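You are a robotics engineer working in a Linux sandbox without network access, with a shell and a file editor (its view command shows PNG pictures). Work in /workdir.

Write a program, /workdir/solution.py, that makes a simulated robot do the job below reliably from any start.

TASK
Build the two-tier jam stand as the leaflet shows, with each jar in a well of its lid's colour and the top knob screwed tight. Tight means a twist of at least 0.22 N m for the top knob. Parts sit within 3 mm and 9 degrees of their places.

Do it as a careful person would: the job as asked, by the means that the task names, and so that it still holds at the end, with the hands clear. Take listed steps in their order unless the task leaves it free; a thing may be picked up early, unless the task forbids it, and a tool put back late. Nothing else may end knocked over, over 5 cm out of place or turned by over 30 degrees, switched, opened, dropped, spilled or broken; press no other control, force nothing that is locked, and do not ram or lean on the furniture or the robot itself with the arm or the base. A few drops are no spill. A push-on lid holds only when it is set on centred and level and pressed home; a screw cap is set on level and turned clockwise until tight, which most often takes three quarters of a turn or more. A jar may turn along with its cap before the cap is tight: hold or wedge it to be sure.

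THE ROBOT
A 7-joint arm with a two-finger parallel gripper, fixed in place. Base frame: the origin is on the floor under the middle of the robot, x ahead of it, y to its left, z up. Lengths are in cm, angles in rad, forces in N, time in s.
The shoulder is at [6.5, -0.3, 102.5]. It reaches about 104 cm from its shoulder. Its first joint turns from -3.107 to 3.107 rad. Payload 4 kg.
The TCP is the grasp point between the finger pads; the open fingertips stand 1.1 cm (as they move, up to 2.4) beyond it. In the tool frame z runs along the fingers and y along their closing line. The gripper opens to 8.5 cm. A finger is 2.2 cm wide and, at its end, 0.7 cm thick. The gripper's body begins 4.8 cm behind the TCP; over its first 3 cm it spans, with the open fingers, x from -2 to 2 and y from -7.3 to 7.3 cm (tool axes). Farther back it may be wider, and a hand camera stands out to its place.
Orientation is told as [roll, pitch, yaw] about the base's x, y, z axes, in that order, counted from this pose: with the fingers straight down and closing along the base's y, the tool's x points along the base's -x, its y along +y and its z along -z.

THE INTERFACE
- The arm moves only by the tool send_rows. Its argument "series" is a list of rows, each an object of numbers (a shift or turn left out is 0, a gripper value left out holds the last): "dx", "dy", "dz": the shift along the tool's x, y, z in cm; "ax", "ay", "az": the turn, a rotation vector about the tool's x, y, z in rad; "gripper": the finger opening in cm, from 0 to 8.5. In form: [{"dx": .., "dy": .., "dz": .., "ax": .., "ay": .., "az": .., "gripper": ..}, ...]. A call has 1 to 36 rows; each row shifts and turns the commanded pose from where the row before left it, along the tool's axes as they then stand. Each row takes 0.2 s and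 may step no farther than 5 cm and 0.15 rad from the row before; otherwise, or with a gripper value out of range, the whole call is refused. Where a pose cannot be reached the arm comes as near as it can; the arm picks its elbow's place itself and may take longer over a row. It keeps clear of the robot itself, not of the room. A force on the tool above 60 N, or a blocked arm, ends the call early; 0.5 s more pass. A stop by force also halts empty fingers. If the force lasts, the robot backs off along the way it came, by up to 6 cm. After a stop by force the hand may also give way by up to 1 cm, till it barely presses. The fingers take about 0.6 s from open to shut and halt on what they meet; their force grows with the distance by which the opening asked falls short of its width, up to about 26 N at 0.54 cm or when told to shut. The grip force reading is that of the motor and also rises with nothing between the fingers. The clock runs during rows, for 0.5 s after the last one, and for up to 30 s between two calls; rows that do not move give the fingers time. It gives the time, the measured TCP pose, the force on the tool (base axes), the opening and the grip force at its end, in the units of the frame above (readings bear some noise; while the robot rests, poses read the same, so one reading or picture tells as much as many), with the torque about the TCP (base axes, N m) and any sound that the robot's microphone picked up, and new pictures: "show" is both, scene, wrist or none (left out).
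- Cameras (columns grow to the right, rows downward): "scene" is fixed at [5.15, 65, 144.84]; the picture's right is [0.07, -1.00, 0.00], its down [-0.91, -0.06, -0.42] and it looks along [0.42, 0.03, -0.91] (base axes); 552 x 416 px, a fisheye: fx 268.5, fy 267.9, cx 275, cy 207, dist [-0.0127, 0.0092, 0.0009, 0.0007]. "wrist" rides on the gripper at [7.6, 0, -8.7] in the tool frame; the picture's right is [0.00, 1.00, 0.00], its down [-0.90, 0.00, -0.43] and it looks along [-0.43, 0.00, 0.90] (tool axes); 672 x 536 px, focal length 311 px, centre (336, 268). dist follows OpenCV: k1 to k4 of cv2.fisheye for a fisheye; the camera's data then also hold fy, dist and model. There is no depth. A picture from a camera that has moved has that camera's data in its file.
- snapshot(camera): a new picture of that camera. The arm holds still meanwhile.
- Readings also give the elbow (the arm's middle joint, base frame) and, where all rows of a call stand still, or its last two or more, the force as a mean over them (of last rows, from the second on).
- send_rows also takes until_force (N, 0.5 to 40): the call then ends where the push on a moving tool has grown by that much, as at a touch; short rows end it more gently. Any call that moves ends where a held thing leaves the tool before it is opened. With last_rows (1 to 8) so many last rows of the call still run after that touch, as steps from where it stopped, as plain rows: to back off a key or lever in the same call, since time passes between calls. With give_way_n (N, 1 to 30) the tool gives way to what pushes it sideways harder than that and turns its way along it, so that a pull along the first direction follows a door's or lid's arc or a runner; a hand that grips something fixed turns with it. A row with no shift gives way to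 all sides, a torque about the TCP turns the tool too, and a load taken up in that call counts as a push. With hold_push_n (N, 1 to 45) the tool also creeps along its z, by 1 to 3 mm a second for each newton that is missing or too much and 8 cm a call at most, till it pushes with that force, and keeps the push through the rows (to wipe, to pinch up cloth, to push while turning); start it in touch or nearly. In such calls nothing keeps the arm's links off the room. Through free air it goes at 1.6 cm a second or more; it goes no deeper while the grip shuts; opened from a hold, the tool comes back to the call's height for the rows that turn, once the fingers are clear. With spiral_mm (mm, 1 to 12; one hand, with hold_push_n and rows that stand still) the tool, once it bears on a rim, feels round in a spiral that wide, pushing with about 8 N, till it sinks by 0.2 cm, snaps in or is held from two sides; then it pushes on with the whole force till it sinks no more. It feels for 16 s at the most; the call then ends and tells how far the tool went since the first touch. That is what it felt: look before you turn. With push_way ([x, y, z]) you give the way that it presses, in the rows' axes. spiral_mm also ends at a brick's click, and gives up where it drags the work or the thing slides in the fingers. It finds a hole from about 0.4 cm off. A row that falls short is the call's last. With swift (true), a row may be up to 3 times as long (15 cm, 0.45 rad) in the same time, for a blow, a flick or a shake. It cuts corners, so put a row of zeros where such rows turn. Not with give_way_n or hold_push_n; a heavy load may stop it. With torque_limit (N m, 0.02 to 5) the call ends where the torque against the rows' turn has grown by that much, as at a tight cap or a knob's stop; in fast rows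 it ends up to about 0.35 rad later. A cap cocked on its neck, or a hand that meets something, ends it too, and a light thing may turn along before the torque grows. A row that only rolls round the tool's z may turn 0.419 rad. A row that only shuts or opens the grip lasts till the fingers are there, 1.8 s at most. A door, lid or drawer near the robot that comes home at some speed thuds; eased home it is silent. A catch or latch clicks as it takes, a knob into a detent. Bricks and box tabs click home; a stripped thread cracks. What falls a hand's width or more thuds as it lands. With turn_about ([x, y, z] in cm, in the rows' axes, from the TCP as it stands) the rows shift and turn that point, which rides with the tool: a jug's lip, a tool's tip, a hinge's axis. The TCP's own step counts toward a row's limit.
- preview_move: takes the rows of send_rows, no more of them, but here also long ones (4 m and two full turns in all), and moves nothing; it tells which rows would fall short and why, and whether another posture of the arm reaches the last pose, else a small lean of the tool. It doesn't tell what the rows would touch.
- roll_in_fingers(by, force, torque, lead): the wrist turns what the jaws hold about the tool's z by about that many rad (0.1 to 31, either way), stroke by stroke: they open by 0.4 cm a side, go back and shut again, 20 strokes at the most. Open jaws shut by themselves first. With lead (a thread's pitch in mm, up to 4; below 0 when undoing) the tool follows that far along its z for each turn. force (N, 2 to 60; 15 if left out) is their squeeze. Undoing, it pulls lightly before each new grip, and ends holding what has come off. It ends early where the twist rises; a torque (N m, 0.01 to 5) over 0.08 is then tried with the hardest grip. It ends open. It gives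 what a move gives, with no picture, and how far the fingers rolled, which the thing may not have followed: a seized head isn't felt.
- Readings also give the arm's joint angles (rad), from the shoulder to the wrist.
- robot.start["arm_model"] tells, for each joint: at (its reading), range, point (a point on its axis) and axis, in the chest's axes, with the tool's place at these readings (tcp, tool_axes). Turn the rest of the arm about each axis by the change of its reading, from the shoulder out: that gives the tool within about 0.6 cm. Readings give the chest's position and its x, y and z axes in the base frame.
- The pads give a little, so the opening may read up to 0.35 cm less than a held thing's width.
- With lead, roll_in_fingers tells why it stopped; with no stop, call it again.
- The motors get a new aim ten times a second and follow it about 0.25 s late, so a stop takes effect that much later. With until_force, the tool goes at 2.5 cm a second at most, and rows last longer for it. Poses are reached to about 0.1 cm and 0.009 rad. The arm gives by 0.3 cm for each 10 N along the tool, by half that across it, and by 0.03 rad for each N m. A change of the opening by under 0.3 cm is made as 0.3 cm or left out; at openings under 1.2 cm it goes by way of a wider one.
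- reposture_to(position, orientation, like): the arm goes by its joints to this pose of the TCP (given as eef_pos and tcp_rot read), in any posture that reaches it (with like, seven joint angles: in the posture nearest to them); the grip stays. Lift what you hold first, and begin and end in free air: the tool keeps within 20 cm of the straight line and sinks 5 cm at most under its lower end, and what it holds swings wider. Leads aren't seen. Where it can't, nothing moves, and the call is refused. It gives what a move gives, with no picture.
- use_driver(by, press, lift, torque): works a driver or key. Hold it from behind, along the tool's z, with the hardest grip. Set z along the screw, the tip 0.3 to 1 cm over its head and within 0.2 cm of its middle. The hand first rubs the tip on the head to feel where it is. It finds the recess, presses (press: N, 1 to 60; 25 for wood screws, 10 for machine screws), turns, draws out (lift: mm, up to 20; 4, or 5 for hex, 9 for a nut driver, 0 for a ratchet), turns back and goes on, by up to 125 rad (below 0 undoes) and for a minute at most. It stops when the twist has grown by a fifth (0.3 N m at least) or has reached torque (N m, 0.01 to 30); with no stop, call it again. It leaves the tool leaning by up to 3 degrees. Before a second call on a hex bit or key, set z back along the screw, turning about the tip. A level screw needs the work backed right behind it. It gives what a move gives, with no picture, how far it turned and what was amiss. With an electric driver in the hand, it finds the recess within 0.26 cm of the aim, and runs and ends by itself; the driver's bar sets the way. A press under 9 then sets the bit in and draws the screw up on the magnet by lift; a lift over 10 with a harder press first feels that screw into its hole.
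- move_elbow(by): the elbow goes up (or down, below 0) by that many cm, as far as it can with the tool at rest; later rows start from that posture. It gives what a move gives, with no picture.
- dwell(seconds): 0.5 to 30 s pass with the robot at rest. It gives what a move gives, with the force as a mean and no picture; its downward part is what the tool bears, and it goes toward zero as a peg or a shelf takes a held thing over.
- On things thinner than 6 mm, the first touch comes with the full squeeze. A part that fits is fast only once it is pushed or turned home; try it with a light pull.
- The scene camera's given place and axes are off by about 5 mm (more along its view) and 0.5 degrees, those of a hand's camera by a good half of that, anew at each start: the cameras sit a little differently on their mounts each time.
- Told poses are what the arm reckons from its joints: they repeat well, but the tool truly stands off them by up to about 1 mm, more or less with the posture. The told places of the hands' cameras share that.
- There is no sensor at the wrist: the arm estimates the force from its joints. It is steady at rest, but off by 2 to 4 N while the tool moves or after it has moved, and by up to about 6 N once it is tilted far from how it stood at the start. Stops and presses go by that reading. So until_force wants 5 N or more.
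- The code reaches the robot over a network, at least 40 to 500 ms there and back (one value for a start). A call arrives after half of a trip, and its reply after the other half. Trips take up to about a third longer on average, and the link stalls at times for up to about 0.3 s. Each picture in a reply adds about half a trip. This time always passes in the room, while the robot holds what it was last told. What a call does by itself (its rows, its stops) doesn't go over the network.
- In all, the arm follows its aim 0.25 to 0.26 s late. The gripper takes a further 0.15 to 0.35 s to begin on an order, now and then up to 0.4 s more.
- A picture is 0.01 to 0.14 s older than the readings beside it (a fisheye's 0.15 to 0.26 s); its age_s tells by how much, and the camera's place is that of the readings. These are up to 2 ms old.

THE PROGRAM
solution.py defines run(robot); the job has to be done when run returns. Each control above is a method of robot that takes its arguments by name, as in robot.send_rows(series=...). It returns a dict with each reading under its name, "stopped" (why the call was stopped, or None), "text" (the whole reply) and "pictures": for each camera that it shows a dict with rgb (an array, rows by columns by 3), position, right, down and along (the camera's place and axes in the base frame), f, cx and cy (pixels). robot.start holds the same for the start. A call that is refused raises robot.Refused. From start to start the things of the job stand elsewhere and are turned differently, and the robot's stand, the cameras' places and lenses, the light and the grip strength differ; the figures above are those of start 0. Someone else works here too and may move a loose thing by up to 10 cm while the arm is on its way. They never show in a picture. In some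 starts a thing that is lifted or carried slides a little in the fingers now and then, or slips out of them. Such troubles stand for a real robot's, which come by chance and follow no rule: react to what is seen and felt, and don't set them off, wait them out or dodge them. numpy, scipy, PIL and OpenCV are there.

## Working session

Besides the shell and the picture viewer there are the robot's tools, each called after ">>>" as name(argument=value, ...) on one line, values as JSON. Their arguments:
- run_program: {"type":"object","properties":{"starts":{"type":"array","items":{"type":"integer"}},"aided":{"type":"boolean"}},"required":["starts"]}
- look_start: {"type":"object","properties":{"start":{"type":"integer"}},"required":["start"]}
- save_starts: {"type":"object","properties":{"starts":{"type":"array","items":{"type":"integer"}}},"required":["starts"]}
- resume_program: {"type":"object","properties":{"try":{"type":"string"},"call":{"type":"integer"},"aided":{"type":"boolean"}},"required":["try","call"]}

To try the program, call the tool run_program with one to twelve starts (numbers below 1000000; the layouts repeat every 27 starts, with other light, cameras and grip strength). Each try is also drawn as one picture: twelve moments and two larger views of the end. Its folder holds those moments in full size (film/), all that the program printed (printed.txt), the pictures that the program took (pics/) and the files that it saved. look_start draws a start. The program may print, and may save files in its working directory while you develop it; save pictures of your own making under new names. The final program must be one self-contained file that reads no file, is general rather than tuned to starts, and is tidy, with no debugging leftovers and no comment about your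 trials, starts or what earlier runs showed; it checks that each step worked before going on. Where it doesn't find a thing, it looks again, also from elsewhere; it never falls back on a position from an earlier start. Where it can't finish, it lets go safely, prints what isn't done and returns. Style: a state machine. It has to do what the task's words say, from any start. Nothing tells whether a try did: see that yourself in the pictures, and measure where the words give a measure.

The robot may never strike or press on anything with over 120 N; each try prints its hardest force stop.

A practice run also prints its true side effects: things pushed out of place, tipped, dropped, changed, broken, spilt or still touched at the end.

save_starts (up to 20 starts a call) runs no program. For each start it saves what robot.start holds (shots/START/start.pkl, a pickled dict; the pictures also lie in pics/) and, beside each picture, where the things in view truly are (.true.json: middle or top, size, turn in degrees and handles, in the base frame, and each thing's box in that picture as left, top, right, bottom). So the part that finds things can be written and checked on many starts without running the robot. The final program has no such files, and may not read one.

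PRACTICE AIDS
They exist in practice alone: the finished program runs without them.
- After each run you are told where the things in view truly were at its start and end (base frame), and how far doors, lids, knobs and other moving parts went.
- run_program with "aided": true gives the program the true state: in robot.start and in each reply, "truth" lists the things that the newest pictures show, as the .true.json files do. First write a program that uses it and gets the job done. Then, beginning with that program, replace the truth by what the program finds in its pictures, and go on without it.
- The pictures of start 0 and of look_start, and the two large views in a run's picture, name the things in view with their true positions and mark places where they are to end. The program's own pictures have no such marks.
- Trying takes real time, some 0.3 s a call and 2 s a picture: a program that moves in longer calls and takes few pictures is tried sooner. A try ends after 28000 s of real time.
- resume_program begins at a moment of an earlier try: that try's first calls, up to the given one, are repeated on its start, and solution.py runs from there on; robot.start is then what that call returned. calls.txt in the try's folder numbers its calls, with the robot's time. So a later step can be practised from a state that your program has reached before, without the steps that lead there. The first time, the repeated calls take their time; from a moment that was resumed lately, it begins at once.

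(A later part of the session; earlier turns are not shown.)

View /workdir/pics/m9.png

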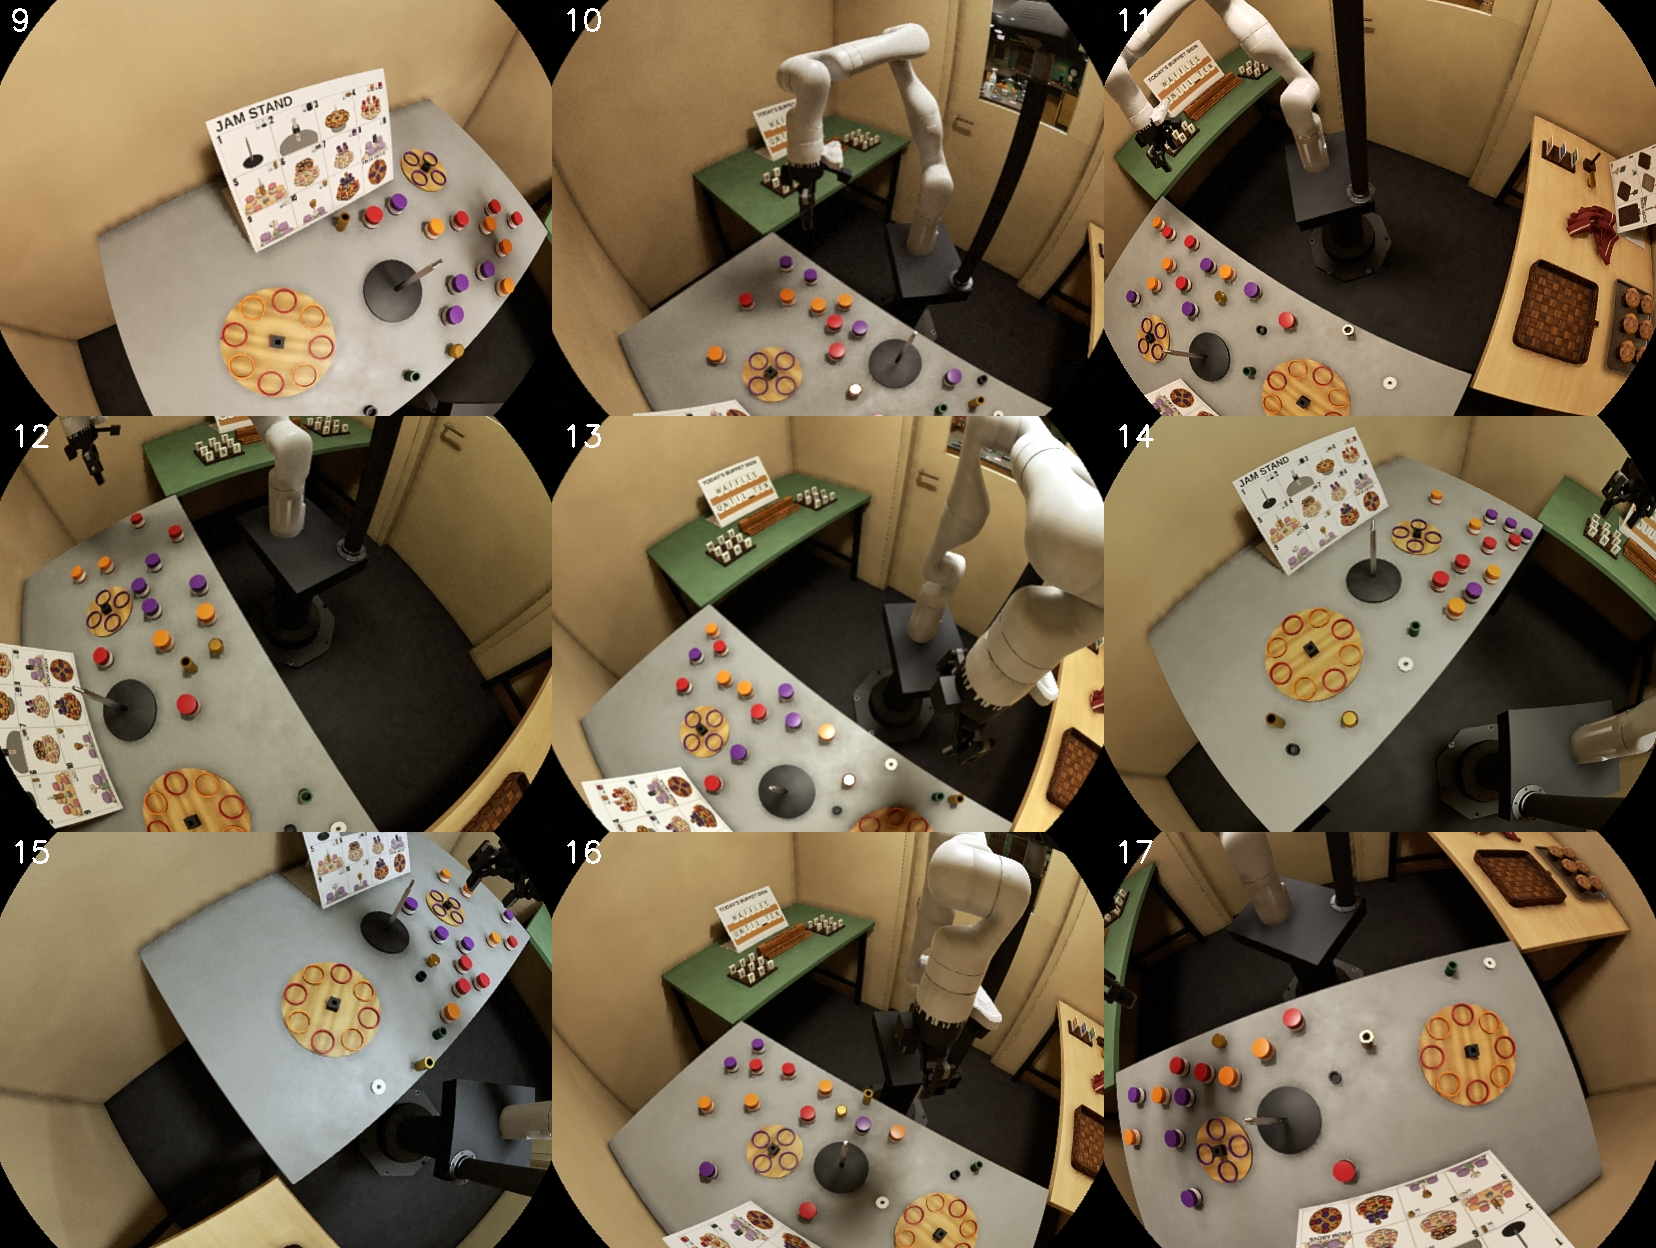

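View /workdir/pics/m18.png

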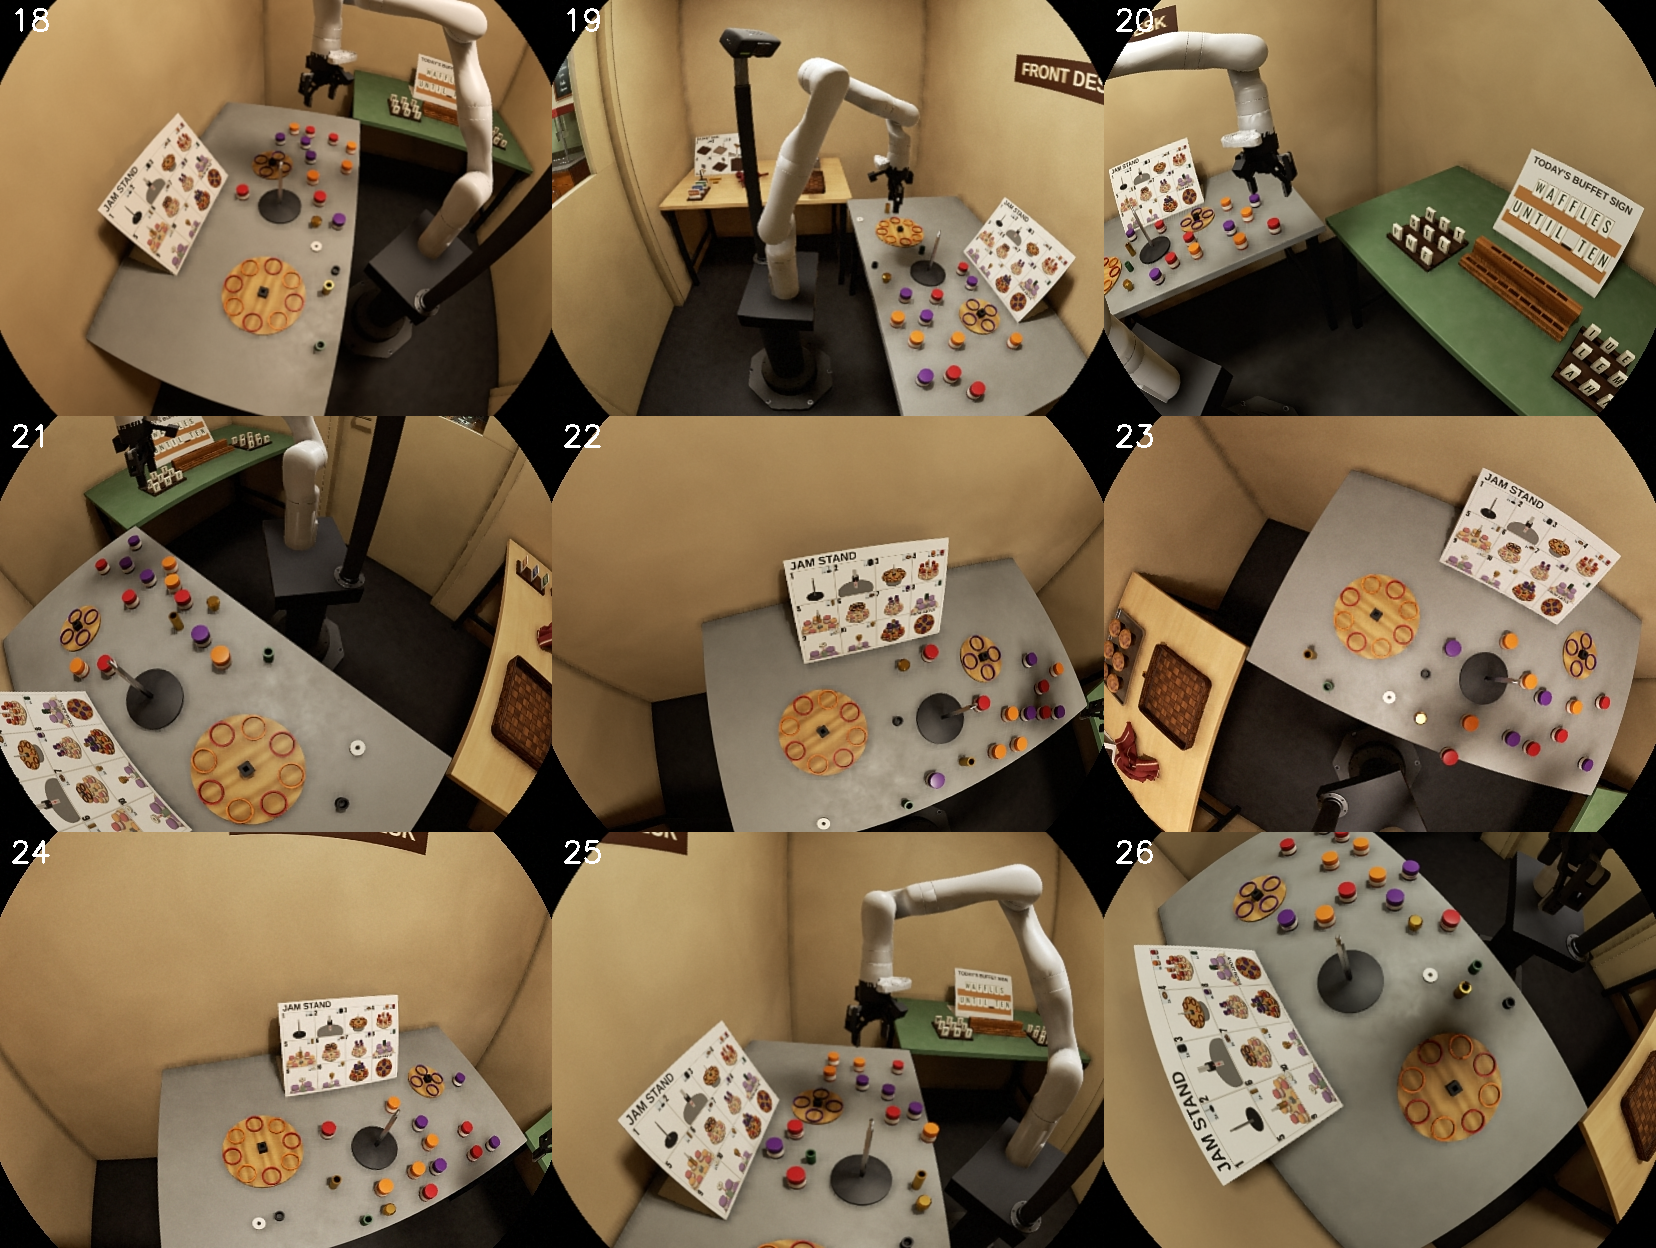

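View /workdir/runs/003_start4/pics/000_scene.png

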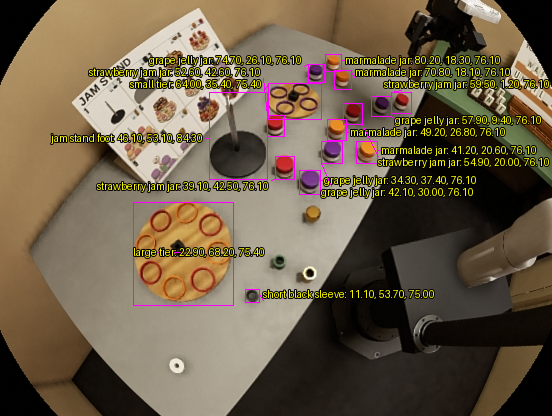

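```bash
mkdir -p /workdir/dev; cd /workdir; cat > dev/base.py <<'EOF'
import numpy as np, cv2, pickle
from scipy.spatial.transform import Rotation as Rot
R0=np.diag([-1.,1,-1])
def rot_of(rpy): return Rot.from_euler('xyz',rpy).as_matrix()@R0
def rays(p,uv):
    uv=np.atleast_2d(np.array(uv,float))
    x=(uv[:,0]-p['cx'])/p['f']; y=(uv[:,1]-p['cy'])/p.get('fy',p['f'])
    if p.get('model')=='fisheye':
        td=np.hypot(x,y); t=td.copy(); k=p['dist']
        for _ in range(8): t=td/(1+k[0]*t**2+k[1]*t**4+k[2]*t**6+k[3]*t**8)
        s=np.sin(t)/np.maximum(td,1e-9); d=np.stack([x*s,y*s,np.cos(t)],1)
    else: d=np.stack([x,y,np.ones_like(x)],1)
    return d@np.array([p['right'],p['down'],p['along']])
def onz(p,uv,z):
    d=rays(p,uv); o=np.array(p['position']); return o+d*((z-o[2])/d[:,2])[:,None]
class Arm:
    def __init__(s,robot):
        s.r=robot; s.last=robot.start; s.p=np.array(robot.start['eef_pos'],float); s.R=rot_of(robot.start['tcp_rot'])
    def sync(s):
        s.p=np.array(s.last['eef_pos'],float); s.R=rot_of(s.last['tcp_rot'])
    def go(s,p,R=None,grip=None,step=4.5,show=None,**kw):
        s.sync()
        p=np.array(p,float); R=s.R if R is None else R
        rv=Rot.from_matrix(s.R.T@R).as_rotvec()
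        n=int(max(1,np.ceil(np.linalg.norm(p-s.p)/step),np.ceil(np.linalg.norm(rv)/0.14)))
        rows=[];Rc=s.R.copy()
        for i in range(n):
            d=Rc.T@(p-s.p)/n; a=rv/n
            row=dict(dx=d[0],dy=d[1],dz=d[2],ax=a[0],ay=a[1],az=a[2])
            row={k:float(v) for k,v in row.items()}
            if grip is not None: row['gripper']=grip
            rows.append(row); Rc=Rc@Rot.from_rotvec(a).as_matrix()
        while rows:
            k=dict(kw)
            if show and len(rows)<=36: k['show']=show
            s.last=s.r.send_rows(series=rows[:36],**k); rows=rows[36:]
            if s.last['stopped']: print('STOP',s.last['stopped']); break
        return s.last
CAMP=np.array([7.6,0,-8.7]); 
def look_pose(target,dist,yaw,tilt):
    """camera looks at the target; tilt = angle of the view from straight down toward yaw"""
    pitch=-(tilt-np.arcsin(0.4294))
    R=rot_of([0,pitch,yaw]); al=R@np.array([-0.4294,0,0.9032])
    return np.array(target)-al*dist-R@CAMP,R
EOF
python3 -c "
import sys; sys.path.insert(0,'dev')
from base import *
d=pickle.load(open('shots/0/start.pkl','rb')); p=d['pictures']['scene']
print(onz(p,[(256,156),(338,102),(220,290),(267,319),(315,279),(353,212),(300,312),(114,192),(232,373),(468,138),(354,53)],74))
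"
```

```text
[[ 55.28234047  74.47719112  74.        ]
 [ 84.04604153  45.71038669  74.        ]
 [ 12.36944395  80.10519432  74.        ]
 [  5.78693185  67.10355714  74.        ]
 [ 17.18179212  55.12944449  74.        ]
 [ 37.46187365  43.97126663  74.        ]
 [  8.13599032  58.72557436  74.        ]
 [ 39.56543435 122.60114101  74.        ]
 [ -9.67771108  74.99585073  74.        ]
 [ 75.71669923 -13.53362178  74.        ]
 [123.59653662  33.85274924  74.        ]]
```

```bash
cd /workdir; cat dev/base.py > solution.py; cat >> solution.py <<'EOF'
def run(robot):
    a=Arm(robot); shots=[]
    def shot(t,d,yaw,tilt):
        p,R=look_pose(t,d,yaw,tilt)
        print('target',p.round(1))
        r=a.go(p,R,show='wrist'); print(r['text']); shots.append(r)
    q=np.pi/4
    c=np.array([69.7,60.1,74]); n=np.array([.707,.707,0]); l=np.array([-.707,.707,0])
    a.go([40,40,112],rot_of([0,0,q]))
    shot(c+n*6+[0,0,13],45,q,1.0)
    for lat,h in ((10,19),(-10,19),(-10,8),(10,8)):
        shot(c+n*h*.45+l*lat+[0,0,h],27,q,0.9 if h>10 else .6)
    a.go([40,50,108],rot_of([0,0,q]))
    shot([50.6,45.5,90],22,q,0.9)
    a.go([35,45,105],rot_of([0,0,q]))
    for t in ([37.5,44,76],[17.2,55.1,75],[8.5,58,75],[5.8,67.1,74],[12.4,80.1,75],[34.6,66.5,75]):
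        yaw=np.arctan2(t[1],t[0]-6)
        shot(t,22,yaw,.6)
    pickle.dump(shots,open('shots.pkl','wb'))
EOF
```

```text
(no output)
```

>>> run_program(starts=[0], aided=true)

```text
start 0: the program ran to its end; ended at 26 s after 15 calls; force stops 0; side effects: none; picture: runs/004_start0/film.png
truly, at the start (base frame, cm): jam stand foot middle [50.6, 45.5, 84.3], turned -46.0 degrees; large tier middle [34.6, 66.5, 75.4], turned -164.0 degrees; small tier middle [72.1, 40.8, 75.4], turned 41.0 degrees; strawberry jam jar middle [60.4, 10.1, 76.1], turned 100.0 degrees; marmalade jar middle [66.9, 3.2, 76.1], turned 111.0 degrees; strawberry jam jar middle [63.7, 29.5, 76.1], turned -18.0 degrees; marmalade jar middle [54.2, 14.5, 76.1], turned -13.0 degrees; strawberry jam jar middle [64.6, 55.0, 76.1], turned 44.0 degrees; marmalade jar middle [70.6, 23.4, 76.1], turned -33.0 degrees; strawberry jam jar middle [46.7, 30.5, 76.1], turned -21.0 degrees; marmalade jar middle [76.5, 16.7, 76.1], turned 21.0 degrees; grape jelly jar middle [50.8, 22.2, 76.1], turned -25.0 degrees; grape jelly jar middle [69.9, 12.8, 76.1], turned -69.0 degrees; grape jelly jar middle [77.2, 2.8, 76.1], turned -3.0 degrees; grape jelly jar middle [82.2, 29.6, 76.1], turned 81.0 degrees; short black sleeve middle [8.5, 58.0, 75.0], turned -19.0 degrees
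truly, at the end (base frame, cm): jam stand foot middle [50.6, 45.5, 84.3], turned -46.0 degrees; large tier middle [34.6, 66.5, 75.4], turned -164.0 degrees; small tier middle [72.1, 40.8, 75.4], turned 41.0 degrees; strawberry jam jar middle [60.4, 10.1, 76.1], turned 100.0 degrees; marmalade jar middle [54.2, 14.5, 76.1], turned -13.0 degrees; strawberry jam jar middle [46.7, 30.5, 76.1], turned -21.0 degrees; grape jelly jar middle [50.8, 22.2, 76.1], turned -25.0 degrees; grape jelly jar middle [82.2, 29.6, 76.1], turned 81.0 degrees; short black sleeve middle [8.5, 58.0, 75.0], turned -19.0 degrees; long brass sleeve middle [38.5, 43.0, 76.6], turned 45.0 degrees; green sleeve middle [12.6, 79.1, 75.7], turned -18.0 degrees; thick washer middle [6.1, 66.4, 74.4], turned -5.0 degrees; top knob middle [17.5, 54.7, 75.8], turned 159.0 degrees; jam stand leaflet middle [77.3, 65.9, 87.3], turned -44.0 degrees
dth: 8.53
grip_force: 0.0
joint angles: [0.379, 0.771, -0.939, 1.716, 0.824, 0.911, 2.459]
elbow: [33.2, 10.0, 133.0]
joints allow a turn about the tool's z of: [6.283, -0.873]
chest position: [0.01, 0.01, 102.47]
chest axes: [[1.0, 0.0, 0.0], [0.0, 1.0, 0.0], [0.0, 0.0, 1.0]]
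target [16.5 51.6 85.7]
time_s: 20.3
eef_pos: [16.53, 51.61, 85.66]
tcp_rot: [-0.003, -0.159, 1.372]
contact_force: [0.9, 1.9, 3.9]
moment: [-0.48, 0.12, -0.03]
grip_width: 8.53
grip_force: 0.0
joint angles: [0.81, 0.846, -0.974, 1.656, 0.902, 0.955, 2.424]
elbow: [28.1, 22.02, 130.8]
joints allow a turn about the tool's z of: [6.283, -0.873]
chest position: [0.01, 0.01, 102.47]
chest axes: [[1.0, 0.0, 0.0], [0.0, 1.0, 0.0], [0.0, 0.0, 1.0]]
target [ 8.3 54.4 85.7]
time_s: 21.3
eef_pos: [8.4, 54.54, 85.75]
tcp_rot: [-0.004, -0.155, 1.52]
contact_force: [1.0, 0.7, 1.8]
moment: [-0.12, 0.23, 0.07]
grip_width: 8.53
grip_force: 0.1
joint angles: [0.986, 0.885, -0.988, 1.58, 0.913, 1.005, 2.44]
elbow: [24.5, 26.38, 129.51]
joints allow a turn about the tool's z of: [6.283, -0.698]
chest position: [0.01, 0.01, 102.47]
chest axes: [[1.0, 0.0, 0.0], [0.0, 1.0, 0.0], [0.0, 0.0, 1.0]]
target [ 5.8 63.5 84.7]
time_s: 22.6
eef_pos: [5.73, 63.54, 84.79]
tcp_rot: [0.003, -0.148, 1.579]
contact_force: [1.2, -0.6, 1.2]
moment: [0.06, 0.27, 0.01]
grip_width: 8.53
grip_force: 0.0
joint angles: [1.159, 1.049, -0.962, 1.208, 0.911, 1.148, 2.608]
elbow: [21.19, 32.92, 123.91]
joints allow a turn about the tool's z of: [6.283, -0.524]
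chest position: [0.01, 0.01, 102.47]
chest axes: [[1.0, 0.0, 0.0], [0.0, 1.0, 0.0], [0.0, 0.0, 1.0]]
target [12.1 76.5 85.7]
time_s: 24.4
eef_pos: [12.11, 76.42, 85.83]
tcp_rot: [0.009, -0.161, 1.494]
contact_force: [2.0, 1.2, 2.0]
moment: [-0.31, 0.24, 0.15]
grip_width: 8.53
grip_force: 0.1
joint angles: [1.422, 1.34, -0.908, 0.201, 0.887, 1.515, 3.056]
elbow: [12.8, 40.3, 112.62]
joints allow a turn about the tool's z of: [6.109, 0.0]
chest position: [0.01, 0.01, 102.47]
chest axes: [[1.0, 0.0, 0.0], [0.0, 1.0, 0.0], [0.0, 0.0, 1.0]]
target [33.2 63.2 85.7]
time_s: 26.4
eef_pos: [33.17, 63.13, 85.87]
tcp_rot: [0.0, -0.164, 1.162]
contact_force: [-0.2, 1.7, 2.3]
moment: [-0.48, -0.02, -0.13]
grip_width: 8.53
grip_force: 0.0
joint angles: [0.848, 1.107, -0.911, 0.949, 0.869, 1.234, 2.726]
elbow: [31.3, 27.48, 121.82]
joints allow a turn about the tool's z of: [6.283, -0.349]
chest position: [0.01, 0.01, 102.47]
chest axes: [[1.0, 0.0, 0.0], [0.0, 1.0, 0.0], [0.0, 0.0, 1.0]]
```

```bash
cd /workdir; ls runs/004_start0 runs/004_start0/*; cat runs/004_start0/calls.txt; head -80 runs/004_start0/printed.txt
```

```text
runs/004_start0/calls.txt
runs/004_start0/film.png
runs/004_start0/printed.txt
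runs/004_start0/shots.pkl
runs/004_start0/solution.py

runs/004_start0:
calls.txt
film
film.png
pics
printed.txt
shots.pkl
solution.py

runs/004_start0/film:
00_0s.png
01_0s.png
02_7s.png
03_7s.png
04_13s.png
05_13s.png
06_19s.png
07_19s.png
08_24s.png
09_24s.png
10_26s.png
11_26s.png

runs/004_start0/pics:
000_scene.json
000_scene.png
000_wrist.json
000_wrist.png
002_wrist.json
002_wrist.png
003_wrist.json
003_wrist.png
005_wrist.json
005_wrist.png
006_wrist.json
006_wrist.png
007_wrist.json
007_wrist.png
010_wrist.json
010_wrist.png
012_wrist.json
012_wrist.png
014_wrist.json
014_wrist.png
015_wrist.json
015_wrist.png
016_wrist.json
016_wrist.png
017_wrist.json
017_wrist.png
019_wrist.json
019_wrist.png
1 1.8 s send_rows
2 3.9 s send_rows
3 6.5 s send_rows
4 8.9 s send_rows
5 9.9 s send_rows
6 10.9 s send_rows
7 13.1 s send_rows
8 14.8 s send_rows
9 17.0 s send_rows
10 18.6 s send_rows
11 20.3 s send_rows
12 21.3 s send_rows
13 22.6 s send_rows
14 24.4 s send_rows
15 26.4 s send_rows
target [ 55.   45.4 107.9]
time_s: 3.9
eef_pos: [54.95, 45.38, 108.02]
tcp_rot: [-0.009, -0.558, 0.789]
contact_force: [2.1, -1.7, 2.1]
moment: [-0.01, 0.58, 0.12]
grip_width: 8.53
grip_force: 0.0
joint angles: [0.384, 0.557, -0.634, 1.251, 0.468, 0.89, 2.878]
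elbow: [26.6, 7.59, 138.38]
joints allow a turn about the tool's z of: [6.283, -0.349]
chest position: [0.01, 0.01, 102.47]
chest axes: [[1.0, 0.0, 0.0], [0.0, 1.0, 0.0], [0.0, 0.0, 1.0]]
target [ 61.3  65.8 105.3]
time_s: 6.5
eef_pos: [59.71, 60.86, 105.86]
tcp_rot: [-0.002, -0.487, 0.787]
contact_force: [2.3, 1.1, 2.5]
moment: [-0.18, 0.72, 0.03]
grip_width: 8.53
grip_force: 0.0
joint angles: [0.852, 1.133, -0.525, 0.042, 0.559, 1.489, 3.061]
elbow: [31.51, 28.19, 120.61]
out of reach, approached as far as the arm can: row 4 (row 4: joint 4, 7 at its end (1 is at the shoulder); short by 1.0 cm and 0.0 rad)
joints allow a turn about the tool's z of: [6.109, 0.0]
chest position: [0.01, 0.01, 102.47]
chest axes: [[1.0, 0.0, 0.0], [0.0, 1.0, 0.0], [0.0, 0.0, 1.0]]
target [ 75.4  51.7 105.3]
time_s: 8.9
eef_pos: [60.78, 60.02, 105.84]
tcp_rot: [-0.002, -0.487, 0.785]
contact_force: [1.4, 0.5, 2.0]
moment: [-0.09, 0.58, -0.04]
grip_width: 8.53
grip_force: 0.1
joint angles: [0.834, 1.14, -0.599, 0.03, 0.623, 1.491, 3.079]
elbow: [32.0, 27.77, 120.41]
out of reach, approached as far as the arm can: row 1 (row 1: joint 4, 7 at its end (1 is at the shoulder); short by 2.3 cm and 0.0 rad)
joints allow a turn about the tool's z of: [6.109, 0.0]
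chest position: [0.01, 0.01, 102.47]
chest axes: [[1.0, 0.0, 0.0], [0.0, 1.0, 0.0], [0.0, 0.0, 1.0]]
target [74.8 51.1 96.9]
time_s: 9.9
eef_pos: [60.78, 60.02, 105.83]
tcp_rot: [-0.002, -0.487, 0.785]
contact_force: [1.2, 0.4, 1.9]
moment: [-0.07, 0.55, -0.02]
grip_width: 8.53
grip_force: 0.0
joint angles: [0.834, 1.14, -0.599, 0.03, 0.623, 1.491, 3.079]
elbow: [32.0, 27.77, 120.41]
out of reach, approached as far as the arm can: row 1 (row 1: joint 4, 7 at its end (1 is at the shoulder); short by 3.7 cm and 0.07 rad)
joints allow a turn about the tool's z of: [6.109, 0.0]
chest position: [0.01, 0.01, 102.47]
chest axes: [[1.0, 0.0, 0.0], [0.0, 1.0, 0.0], [0.0, 0.0, 1.0]]
target [60.7 65.2 96.9]
time_s: 10.9
eef_pos: [60.78, 60.02, 105.83]
tcp_rot: [-0.002, -0.487, 0.785]
contact_force: [1.2, 0.6, 2.1]
moment: [-0.12, 0.56, -0.04]
grip_width: 8.53
grip_force: 0.0
joint angles: [0.834, 1.14, -0.599, 0.03, 0.623, 1.491, 3.079]
elbow: [32.0, 27.77, 120.41]
out of reach, approached as far as the arm can: row 1 (row 1: joint 4, 7 at its end (1 is at the shoulder); short by 3.4 cm and 0.105 rad)
joints allow a turn about the tool's z of: [6.109, 0.0]
chest position: [0.01, 0.01, 102.47]
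chest axes: [[1.0, 0.0, 0.0], [0.0, 1.0, 0.0], [0.0, 0.0, 1.0]]
target [45.9 40.8 99.2]
time_s: 14.8
eef_pos: [45.88, 40.95, 99.2]
tcp_rot: [0.0, -0.461, 0.787]
contact_force: [0.3, 0.4, 2.1]
moment: [-0.29, 0.42, -0.15]
grip_width: 8.53
grip_force: 0.0
joint angles: [0.15, 0.59, -1.03, 1.651, 0.838, 0.826, 2.464]
elbow: [28.81, 2.61, 137.68]
joints allow a turn about the tool's z of: [6.283, -0.873]
```

View /workdir/runs/004_start0/film.png

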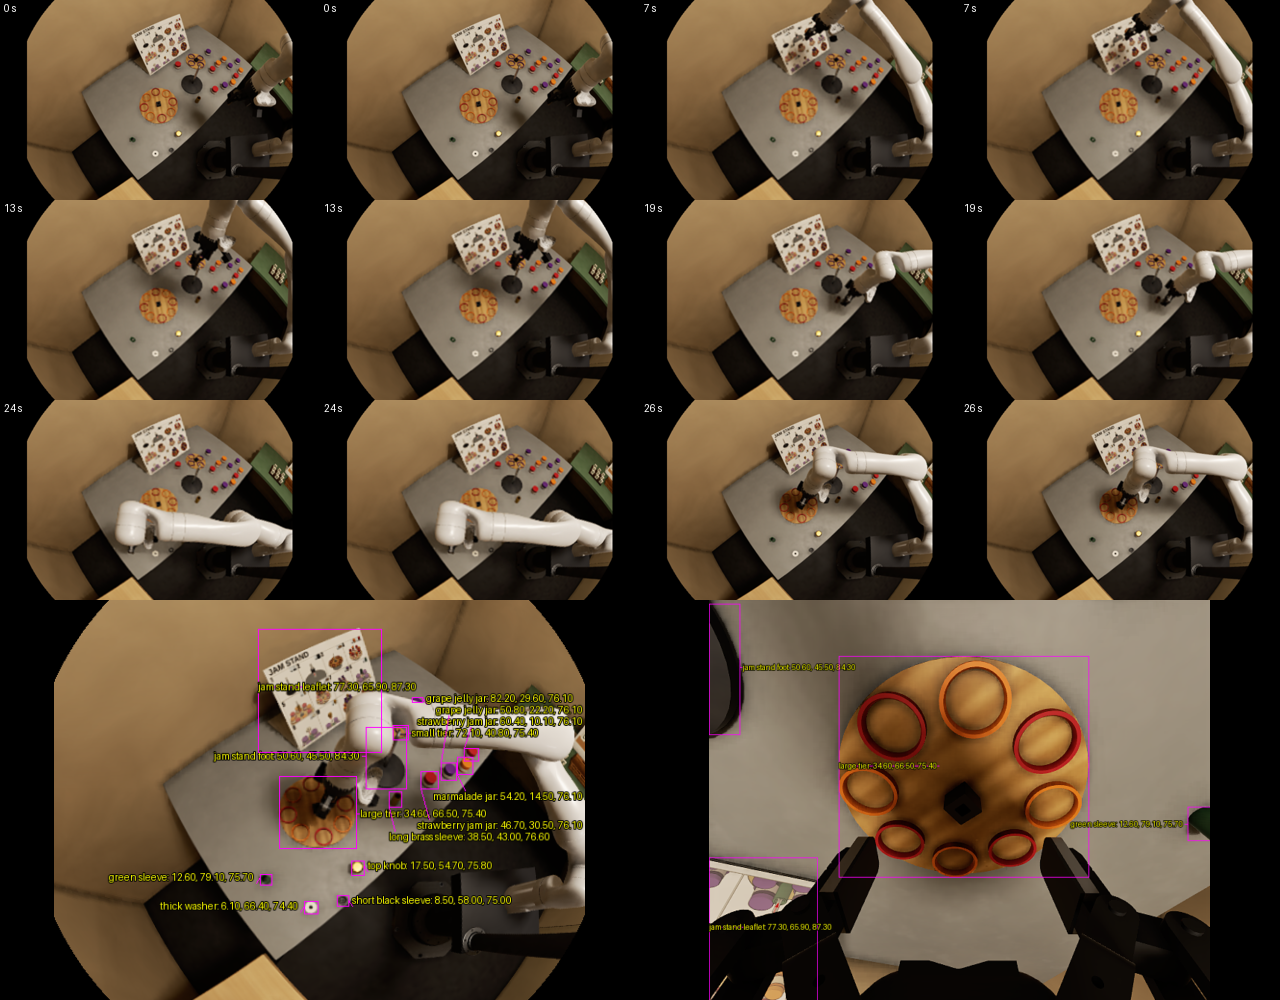

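```bash
cd /workdir; python3 -c "
import pickle,cv2,numpy as np
S=pickle.load(open('runs/004_start0/shots.pkl','rb'))
ims=[s['pictures']['wrist']['rgb'][::-1,::-1,::-1] for s in S]
cv2.imwrite('pics/a.png',np.hstack([cv2.resize(i,None,fx=1.4,fy=1.4,interpolation=cv2.INTER_CUBIC) for i in ims[0:2]]))
x=ims[5:]+[ims[2]]*2
cv2.imwrite('pics/b.png',np.vstack([np.hstack(x[i:i+3]) for i in (0,3)]))
for s in S[5:]:
    for t in s['truth']['things'] if isinstance(s['truth'],dict) else s['truth']:
        if 'jar' not in t['name']: print(t)
" | sort -u | cut -c1-250
```

```text
{'name': 'jam stand foot', 'centre': [50.6, 45.5, 84.3], 'size': [14.4, 14.4, 20.6], 'yaw': -46.0, 'tilt': 0, 'foot_top_z': [74.0, 94.6]}
{'name': 'large tier', 'centre': [34.6, 66.5, 75.4], 'size': [23.0, 23.0, 2.8], 'yaw': -164.0, 'tilt': 0, 'foot_top_z': [74.0, 76.8]}
{'name': 'short black sleeve', 'centre': [8.5, 58.0, 75.0], 'size': [2.5, 2.4, 2.0], 'yaw': -19.0, 'tilt': 0, 'foot_top_z': [74.0, 76.0]}
{'name': 'small tier', 'centre': [72.1, 40.8, 75.4], 'size': [15.6, 15.6, 2.8], 'yaw': 41.0, 'tilt': 0, 'foot_top_z': [74.0, 76.8]}
```

View /workdir/pics/a.png

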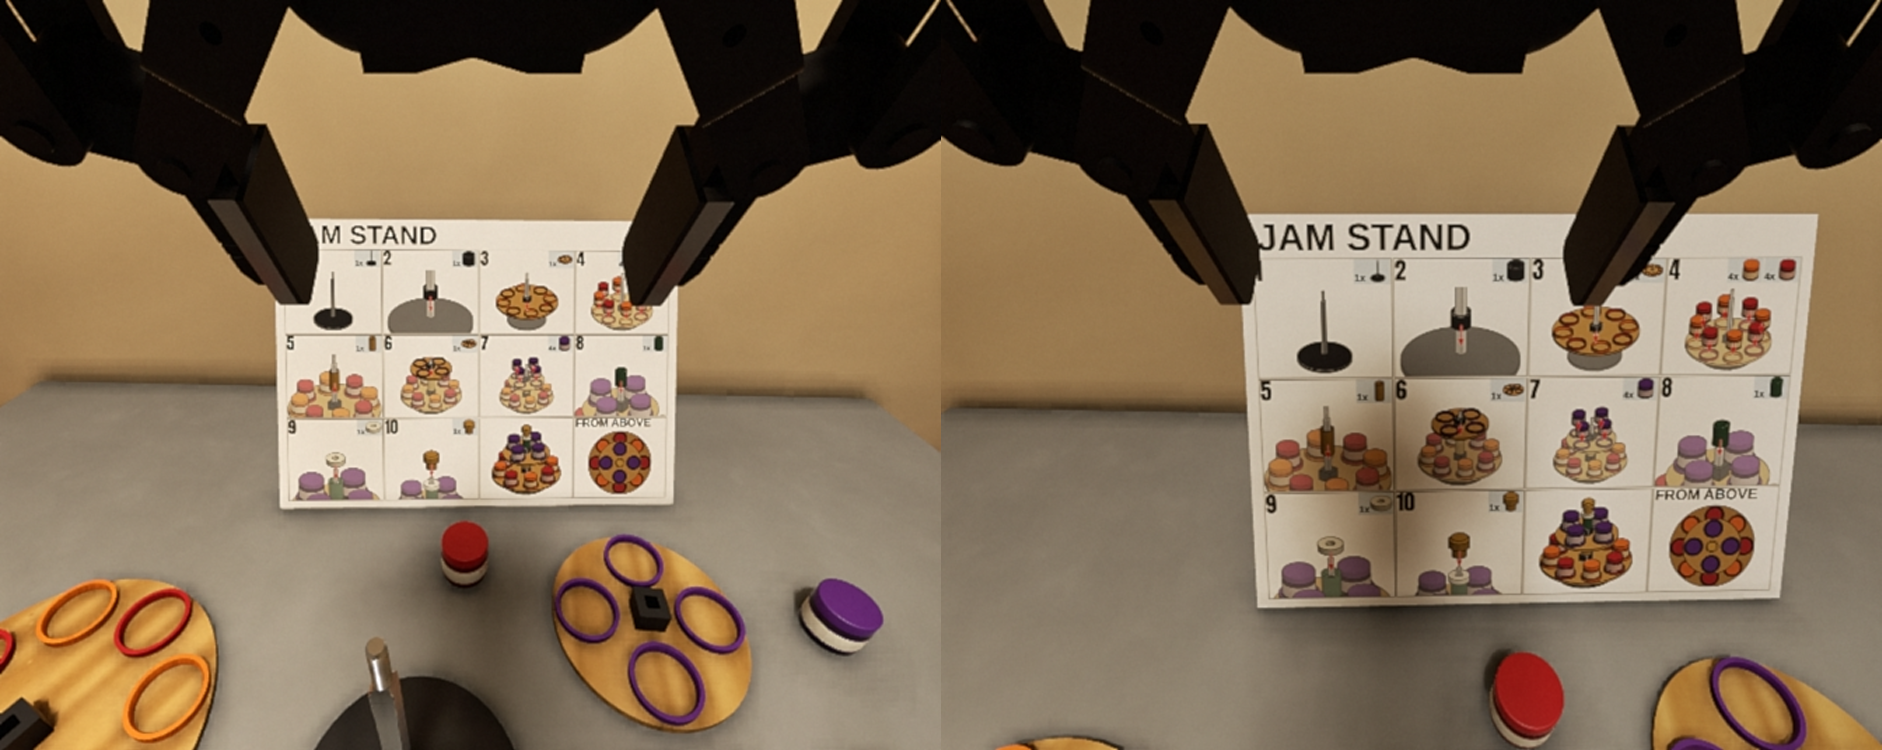

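View /workdir/pics/b.png

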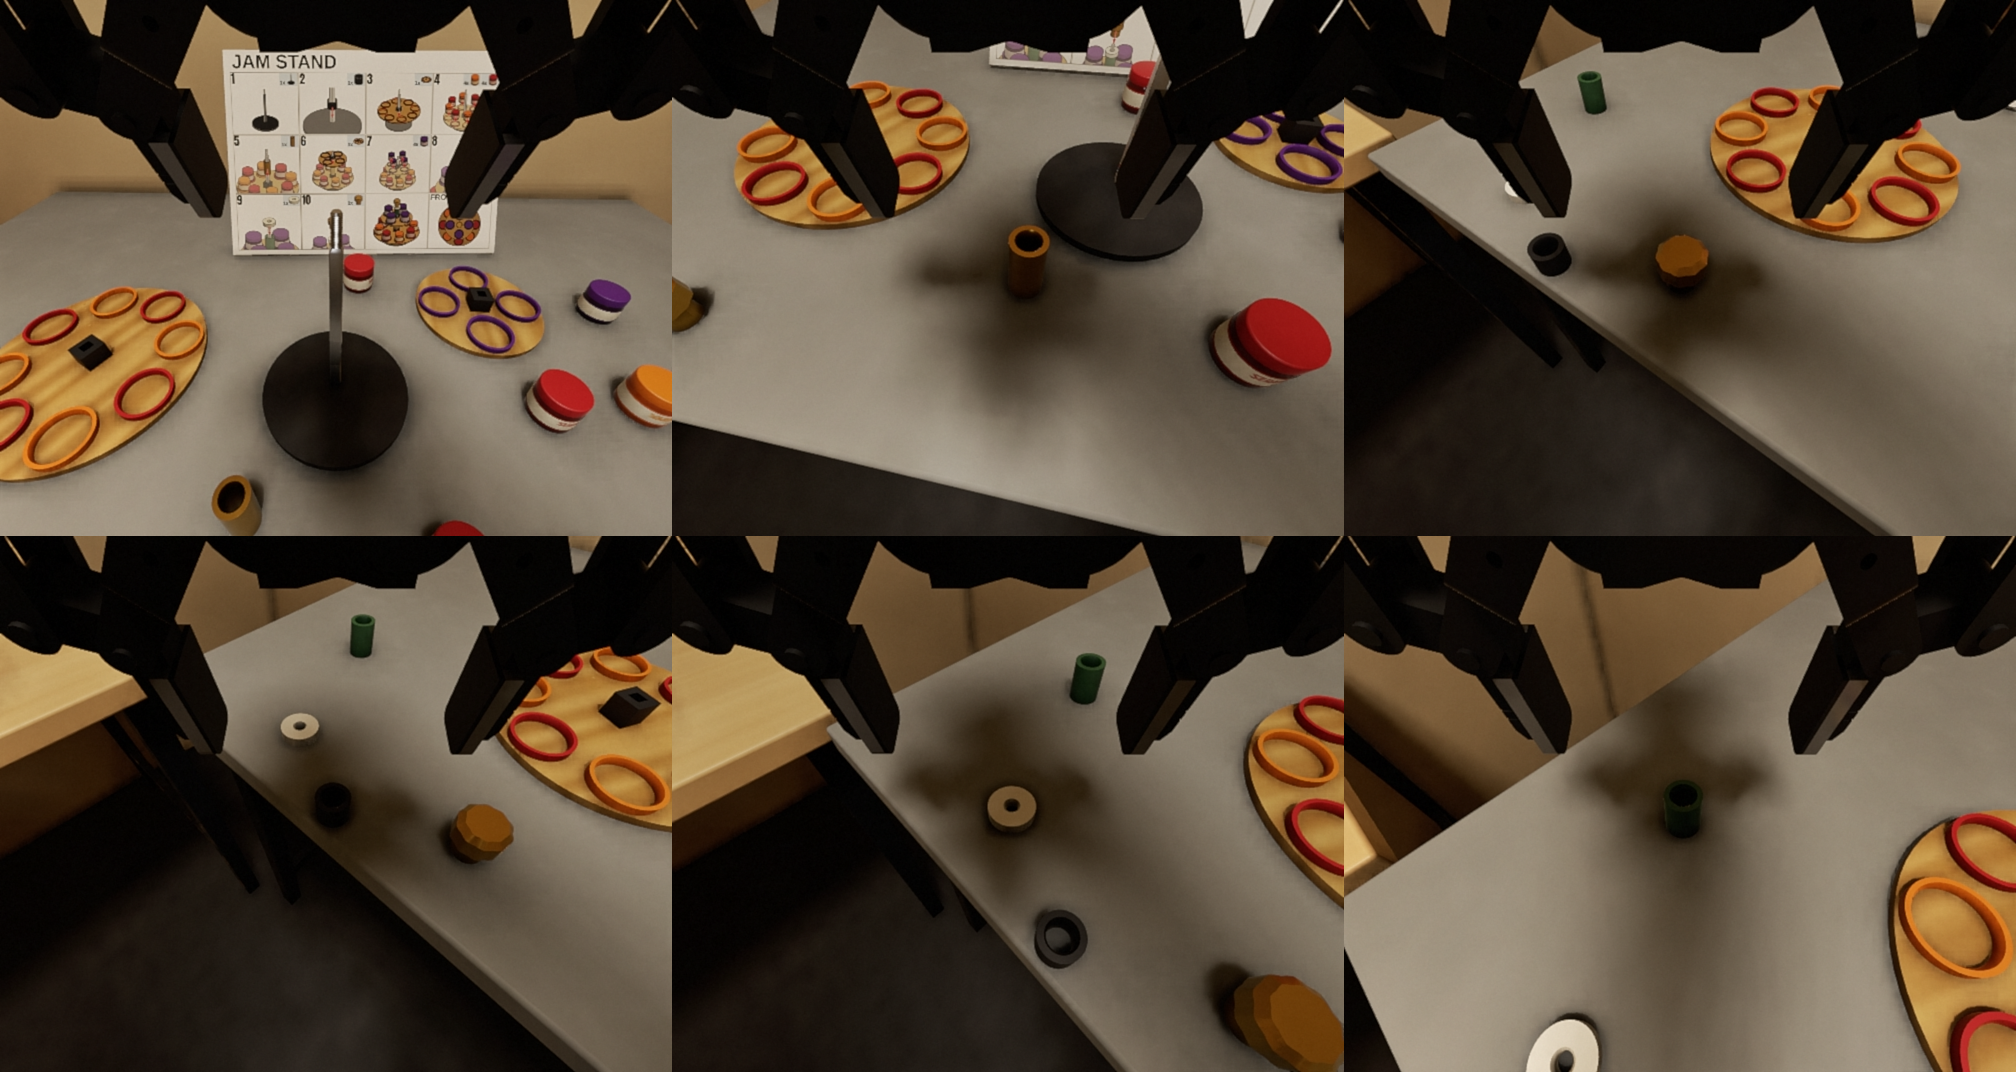

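```bash
cd /workdir; cat >> dev/base.py <<'EOF'
def ht(h,t):
    z=np.array([np.sin(t)*np.cos(h),np.sin(t)*np.sin(h),-np.cos(t)]); x=np.array([np.cos(t)*np.cos(h),np.cos(t)*np.sin(h),np.sin(t)])
    return np.stack([x,np.cross(z,x),z],1)
def brief(r,tag=''):
    print(tag,r['eef_pos'],r['tcp_rot'],'q',r['joint angles'],'el',r['elbow'],'F',r['contact_force'],'M',r['moment'],'g',r['grip_width'],r['stopped'],[l for l in r['text'].split('\n') if 'reach' in l or 'sound' in l])
EOF
cat dev/base.py > solution.py; cat >> solution.py <<'EOF'
def run(robot):
    a=Arm(robot); shots=[]
    S=np.array([6.5,-.3])
    def P(r,az,z): return [S[0]+r*np.cos(az),S[1]+r*np.sin(az),z]
    az=1.1
    brief(a.go(P(50,az,110),ht(az+1.5,0)))
    brief(a.go(P(50,az,110),ht(az,0)))
    for t in (.2,.4,.6,.8,1.05): brief(a.go(P(55,az,105),ht(az,t)),f't{t}')
    for d in (.4,.8,1.2,.8,.4,0,-.4,-.8,-1.2,-.6,0): brief(a.go(P(55,az,105),ht(az+d,1.05)),f'd{d}')
    for t in (.8,.6,.4,.2,0): brief(a.go(P(55,az,105),ht(az+.5,t)),f't{t}')
    for t in (.2,.4,.6,.8,1.05): brief(a.go(P(55,az,105),ht(az+.5,t)),f't{t}')
    for d in (0,-.5,-1): brief(a.go(P(55,az,105),ht(az+d,1.05)),f'd{d}')
    for t in (.8,.6,.4,.2,0): brief(a.go(P(55,az,105),ht(az-1,t)),f't{t}')
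    print(robot.preview_move(series=[dict(dz=20),dict(dx=30),dict(dx=30)]))
    # hand seen from the scene camera
    c=robot.start['pictures']['scene']; o=c['position']; al=c['along']
    brief(a.go(P(55,az,110),ht(az,0)))
    for h,g in ((1.57,8.5),(1.57,2.0),(3.0,8.5),(3.0,4.2),(3.0,2.0)):
        r=a.go([27,62,112],ht(h,0),grip=g); r=robot.send_rows(series=[{}]*4,show='both'); brief(r); shots.append(r)
    pickle.dump(shots,open('shots.pkl','wb'))
EOF
```

```text
(no output)
```

>>> run_program(starts=[1], aided=true)

```text
start 1: the program ran to its end; ended at 44 s after 48 calls; force stops 0; side effects: none; picture: runs/005_start1/film.png
truly, at the start (base frame, cm): jam stand foot middle [54.9, 22.3, 84.3], turned -54.0 degrees; large tier middle [35.1, 53.7, 75.4], turned 45.0 degrees; small tier middle [73.7, 14.6, 75.4], turned -44.0 degrees; strawberry jam jar middle [64.2, -22.9, 76.1], turned 88.0 degrees; marmalade jar middle [85.9, 5.5, 76.1], turned 40.0 degrees; strawberry jam jar middle [42.6, 12.6, 76.1], turned -80.0 degrees; marmalade jar middle [58.1, -12.2, 76.1], turned 130.0 degrees; strawberry jam jar middle [36.1, 22.9, 76.1], turned 140.0 degrees; marmalade jar middle [60.7, -2.4, 76.1], turned -145.0 degrees; strawberry jam jar middle [84.5, -9.4, 76.1], turned 9.0 degrees; marmalade jar middle [61.3, 7.1, 76.1], turned -132.0 degrees; grape jelly jar middle [55.3, 2.8, 76.1], turned -149.0 degrees; grape jelly jar middle [69.6, -12.7, 76.1], turned 43.0 degrees; grape jelly jar middle [40.0, 31.9, 76.1], turned -127.0 degrees; grape jelly jar middle [51.1, 38.5, 76.1], turned -67.0 degrees; short black sleeve middle [30.0, 19.2, 75.0], turned -62.0 degrees
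truly, at the end (base frame, cm): jam stand foot middle [54.9, 22.3, 84.3], turned -54.0 degrees; large tier middle [35.1, 53.7, 75.4], turned 45.0 degrees; small tier middle [73.7, 14.6, 75.4], turned -44.0 degrees; strawberry jam jar middle [64.2, -22.9, 76.1], turned 88.0 degrees; marmalade jar middle [85.9, 5.5, 76.1], turned 40.0 degrees; strawberry jam jar middle [42.6, 12.6, 76.1], turned -80.0 degrees; marmalade jar middle [58.1, -12.2, 76.1], turned 130.0 degrees; strawberry jam jar middle [36.1, 22.9, 76.1], turned 140.0 degrees; marmalade jar middle [60.7, -2.4, 76.1], turned -145.0 degrees; strawberry jam jar middle [84.5, -9.4, 76.1], turned 9.0 degrees; marmalade jar middle [61.3, 7.1, 76.1], turned -132.0 degrees; grape jelly jar middle [55.3, 2.8, 76.1], turned -149.0 degrees; grape jelly jar middle [69.6, -12.7, 76.1], turned 43.0 degrees; grape jelly jar middle [40.0, 31.9, 76.1], turned -127.0 degrees; grape jelly jar middle [51.1, 38.5, 76.1], turned -67.0 degrees; short black sleeve middle [30.0, 19.2, 75.0], turned -62.0 degrees
 'foot_top_z': [74.0, 78.2]}, {'name': 'strawberry jam jar', 'centre': [36.1, 22.9, 76.1], 'size': [4.2, 4.2, 4.2], 'yaw': 140.0, 'tilt': 0, 'foot_top_z': [74.0, 78.2]}, {'name': 'marmalade jar', 'centre': [60.7, -2.4, 76.1], 'size': [4.2, 4.2, 4.2], 'yaw': -145.0, 'tilt': 0, 'foot_top_z': [74.0, 78.2]}, {'name': 'strawberry jam jar', 'centre': [84.5, -9.4, 76.1], 'size': [4.2, 4.2, 4.2], 'yaw': 9.0, 'tilt': 0, 'foot_top_z': [74.0, 78.2]}, {'name': 'marmalade jar', 'centre': [61.3, 7.1, 76.1], 'size': [4.2, 4.2, 4.2], 'yaw': -132.0, 'tilt': 0, 'foot_top_z': [74.0, 78.2]}, {'name': 'grape jelly jar', 'centre': [55.3, 2.8, 76.1], 'size': [4.2, 4.2, 4.2], 'yaw': -149.0, 'tilt': 0, 'foot_top_z': [74.0, 78.2]}, {'name': 'grape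 jelly jar', 'centre': [69.6, -12.7, 76.1], 'size': [4.2, 4.2, 4.2], 'yaw': 43.0, 'tilt': 0, 'foot_top_z': [74.0, 78.2]}, {'name': 'grape jelly jar', 'centre': [40.0, 31.9, 76.1], 'size': [4.2, 4.2, 4.2], 'yaw': -127.0, 'tilt': 0, 'foot_top_z': [74.0, 78.2]}, {'name': 'grape jelly jar', 'centre': [51.1, 38.5, 76.1], 'size': [4.2, 4.2, 4.2], 'yaw': -67.0, 'tilt': 0, 'foot_top_z': [74.0, 78.2]}, {'name': 'short black sleeve', 'centre': [30.0, 19.2, 75.0], 'size': [2.5, 2.4, 2.0], 'yaw': -62.0, 'tilt': 0, 'foot_top_z': [74.0, 76.0]}], 'pictures': {}}
 [35.31, 24.15, 106.23] [0.134, 0.036, -0.448] q [1.491, 1.012, 2.21, 1.733, -0.988, 2.049, -3.06] el [10.4, 35.7, 124.29] F [0.9, 0.1, 1.5] M [-0.18, 0.08, -0.03] g 8.52 None ['out of reach, approached as far as the arm can: row 1 (row 1: joint 6, 7 at its end (1 is at the shoulder); short by 2.1 cm and 0.14 rad)']
 [35.23, 24.17, 106.15] [0.136, 0.033, -0.456] q [1.496, 1.016, 2.217, 1.742, -0.99, 2.046, -3.065] el [10.2, 35.81, 124.21] F [0.8, 0.1, 1.9] M [-0.28, 0.19, -0.11] g 8.52 None []
 [35.18, 24.25, 106.13] [0.136, 0.033, -0.456] q [1.499, 1.018, 2.217, 1.742, -0.99, 2.046, -3.065] el [10.2, 35.9, 124.2] F [0.5, -0.1, 0.7] M [-0.27, 0.17, -0.09] g 2.0 None []
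 [35.1, 24.39, 106.13] [0.136, 0.033, -0.452] q [1.503, 1.018, 2.217, 1.742, -0.991, 2.047, -3.067] el [9.99, 35.9, 124.09] F [0.7, -0.9, 1.3] M [-0.12, 0.24, -0.14] g 8.52 None []
 [35.02, 24.57, 106.1] [0.142, 0.024, -0.443] q [1.511, 1.021, 2.222, 1.747, -0.995, 2.04, -3.061] el [9.7, 36.0, 124.0] F [0.6, -1.9, 0.9] M [0.11, 0.2, -0.09] g 4.2 None []
 [35.01, 24.78, 106.1] [0.142, 0.024, -0.443] q [1.513, 1.023, 2.22, 1.744, -0.998, 2.044, -3.067] el [9.61, 35.99, 123.99] F [-0.2, -1.0, 0.8] M [-0.02, 0.06, -0.14] g 2.0 None []
```

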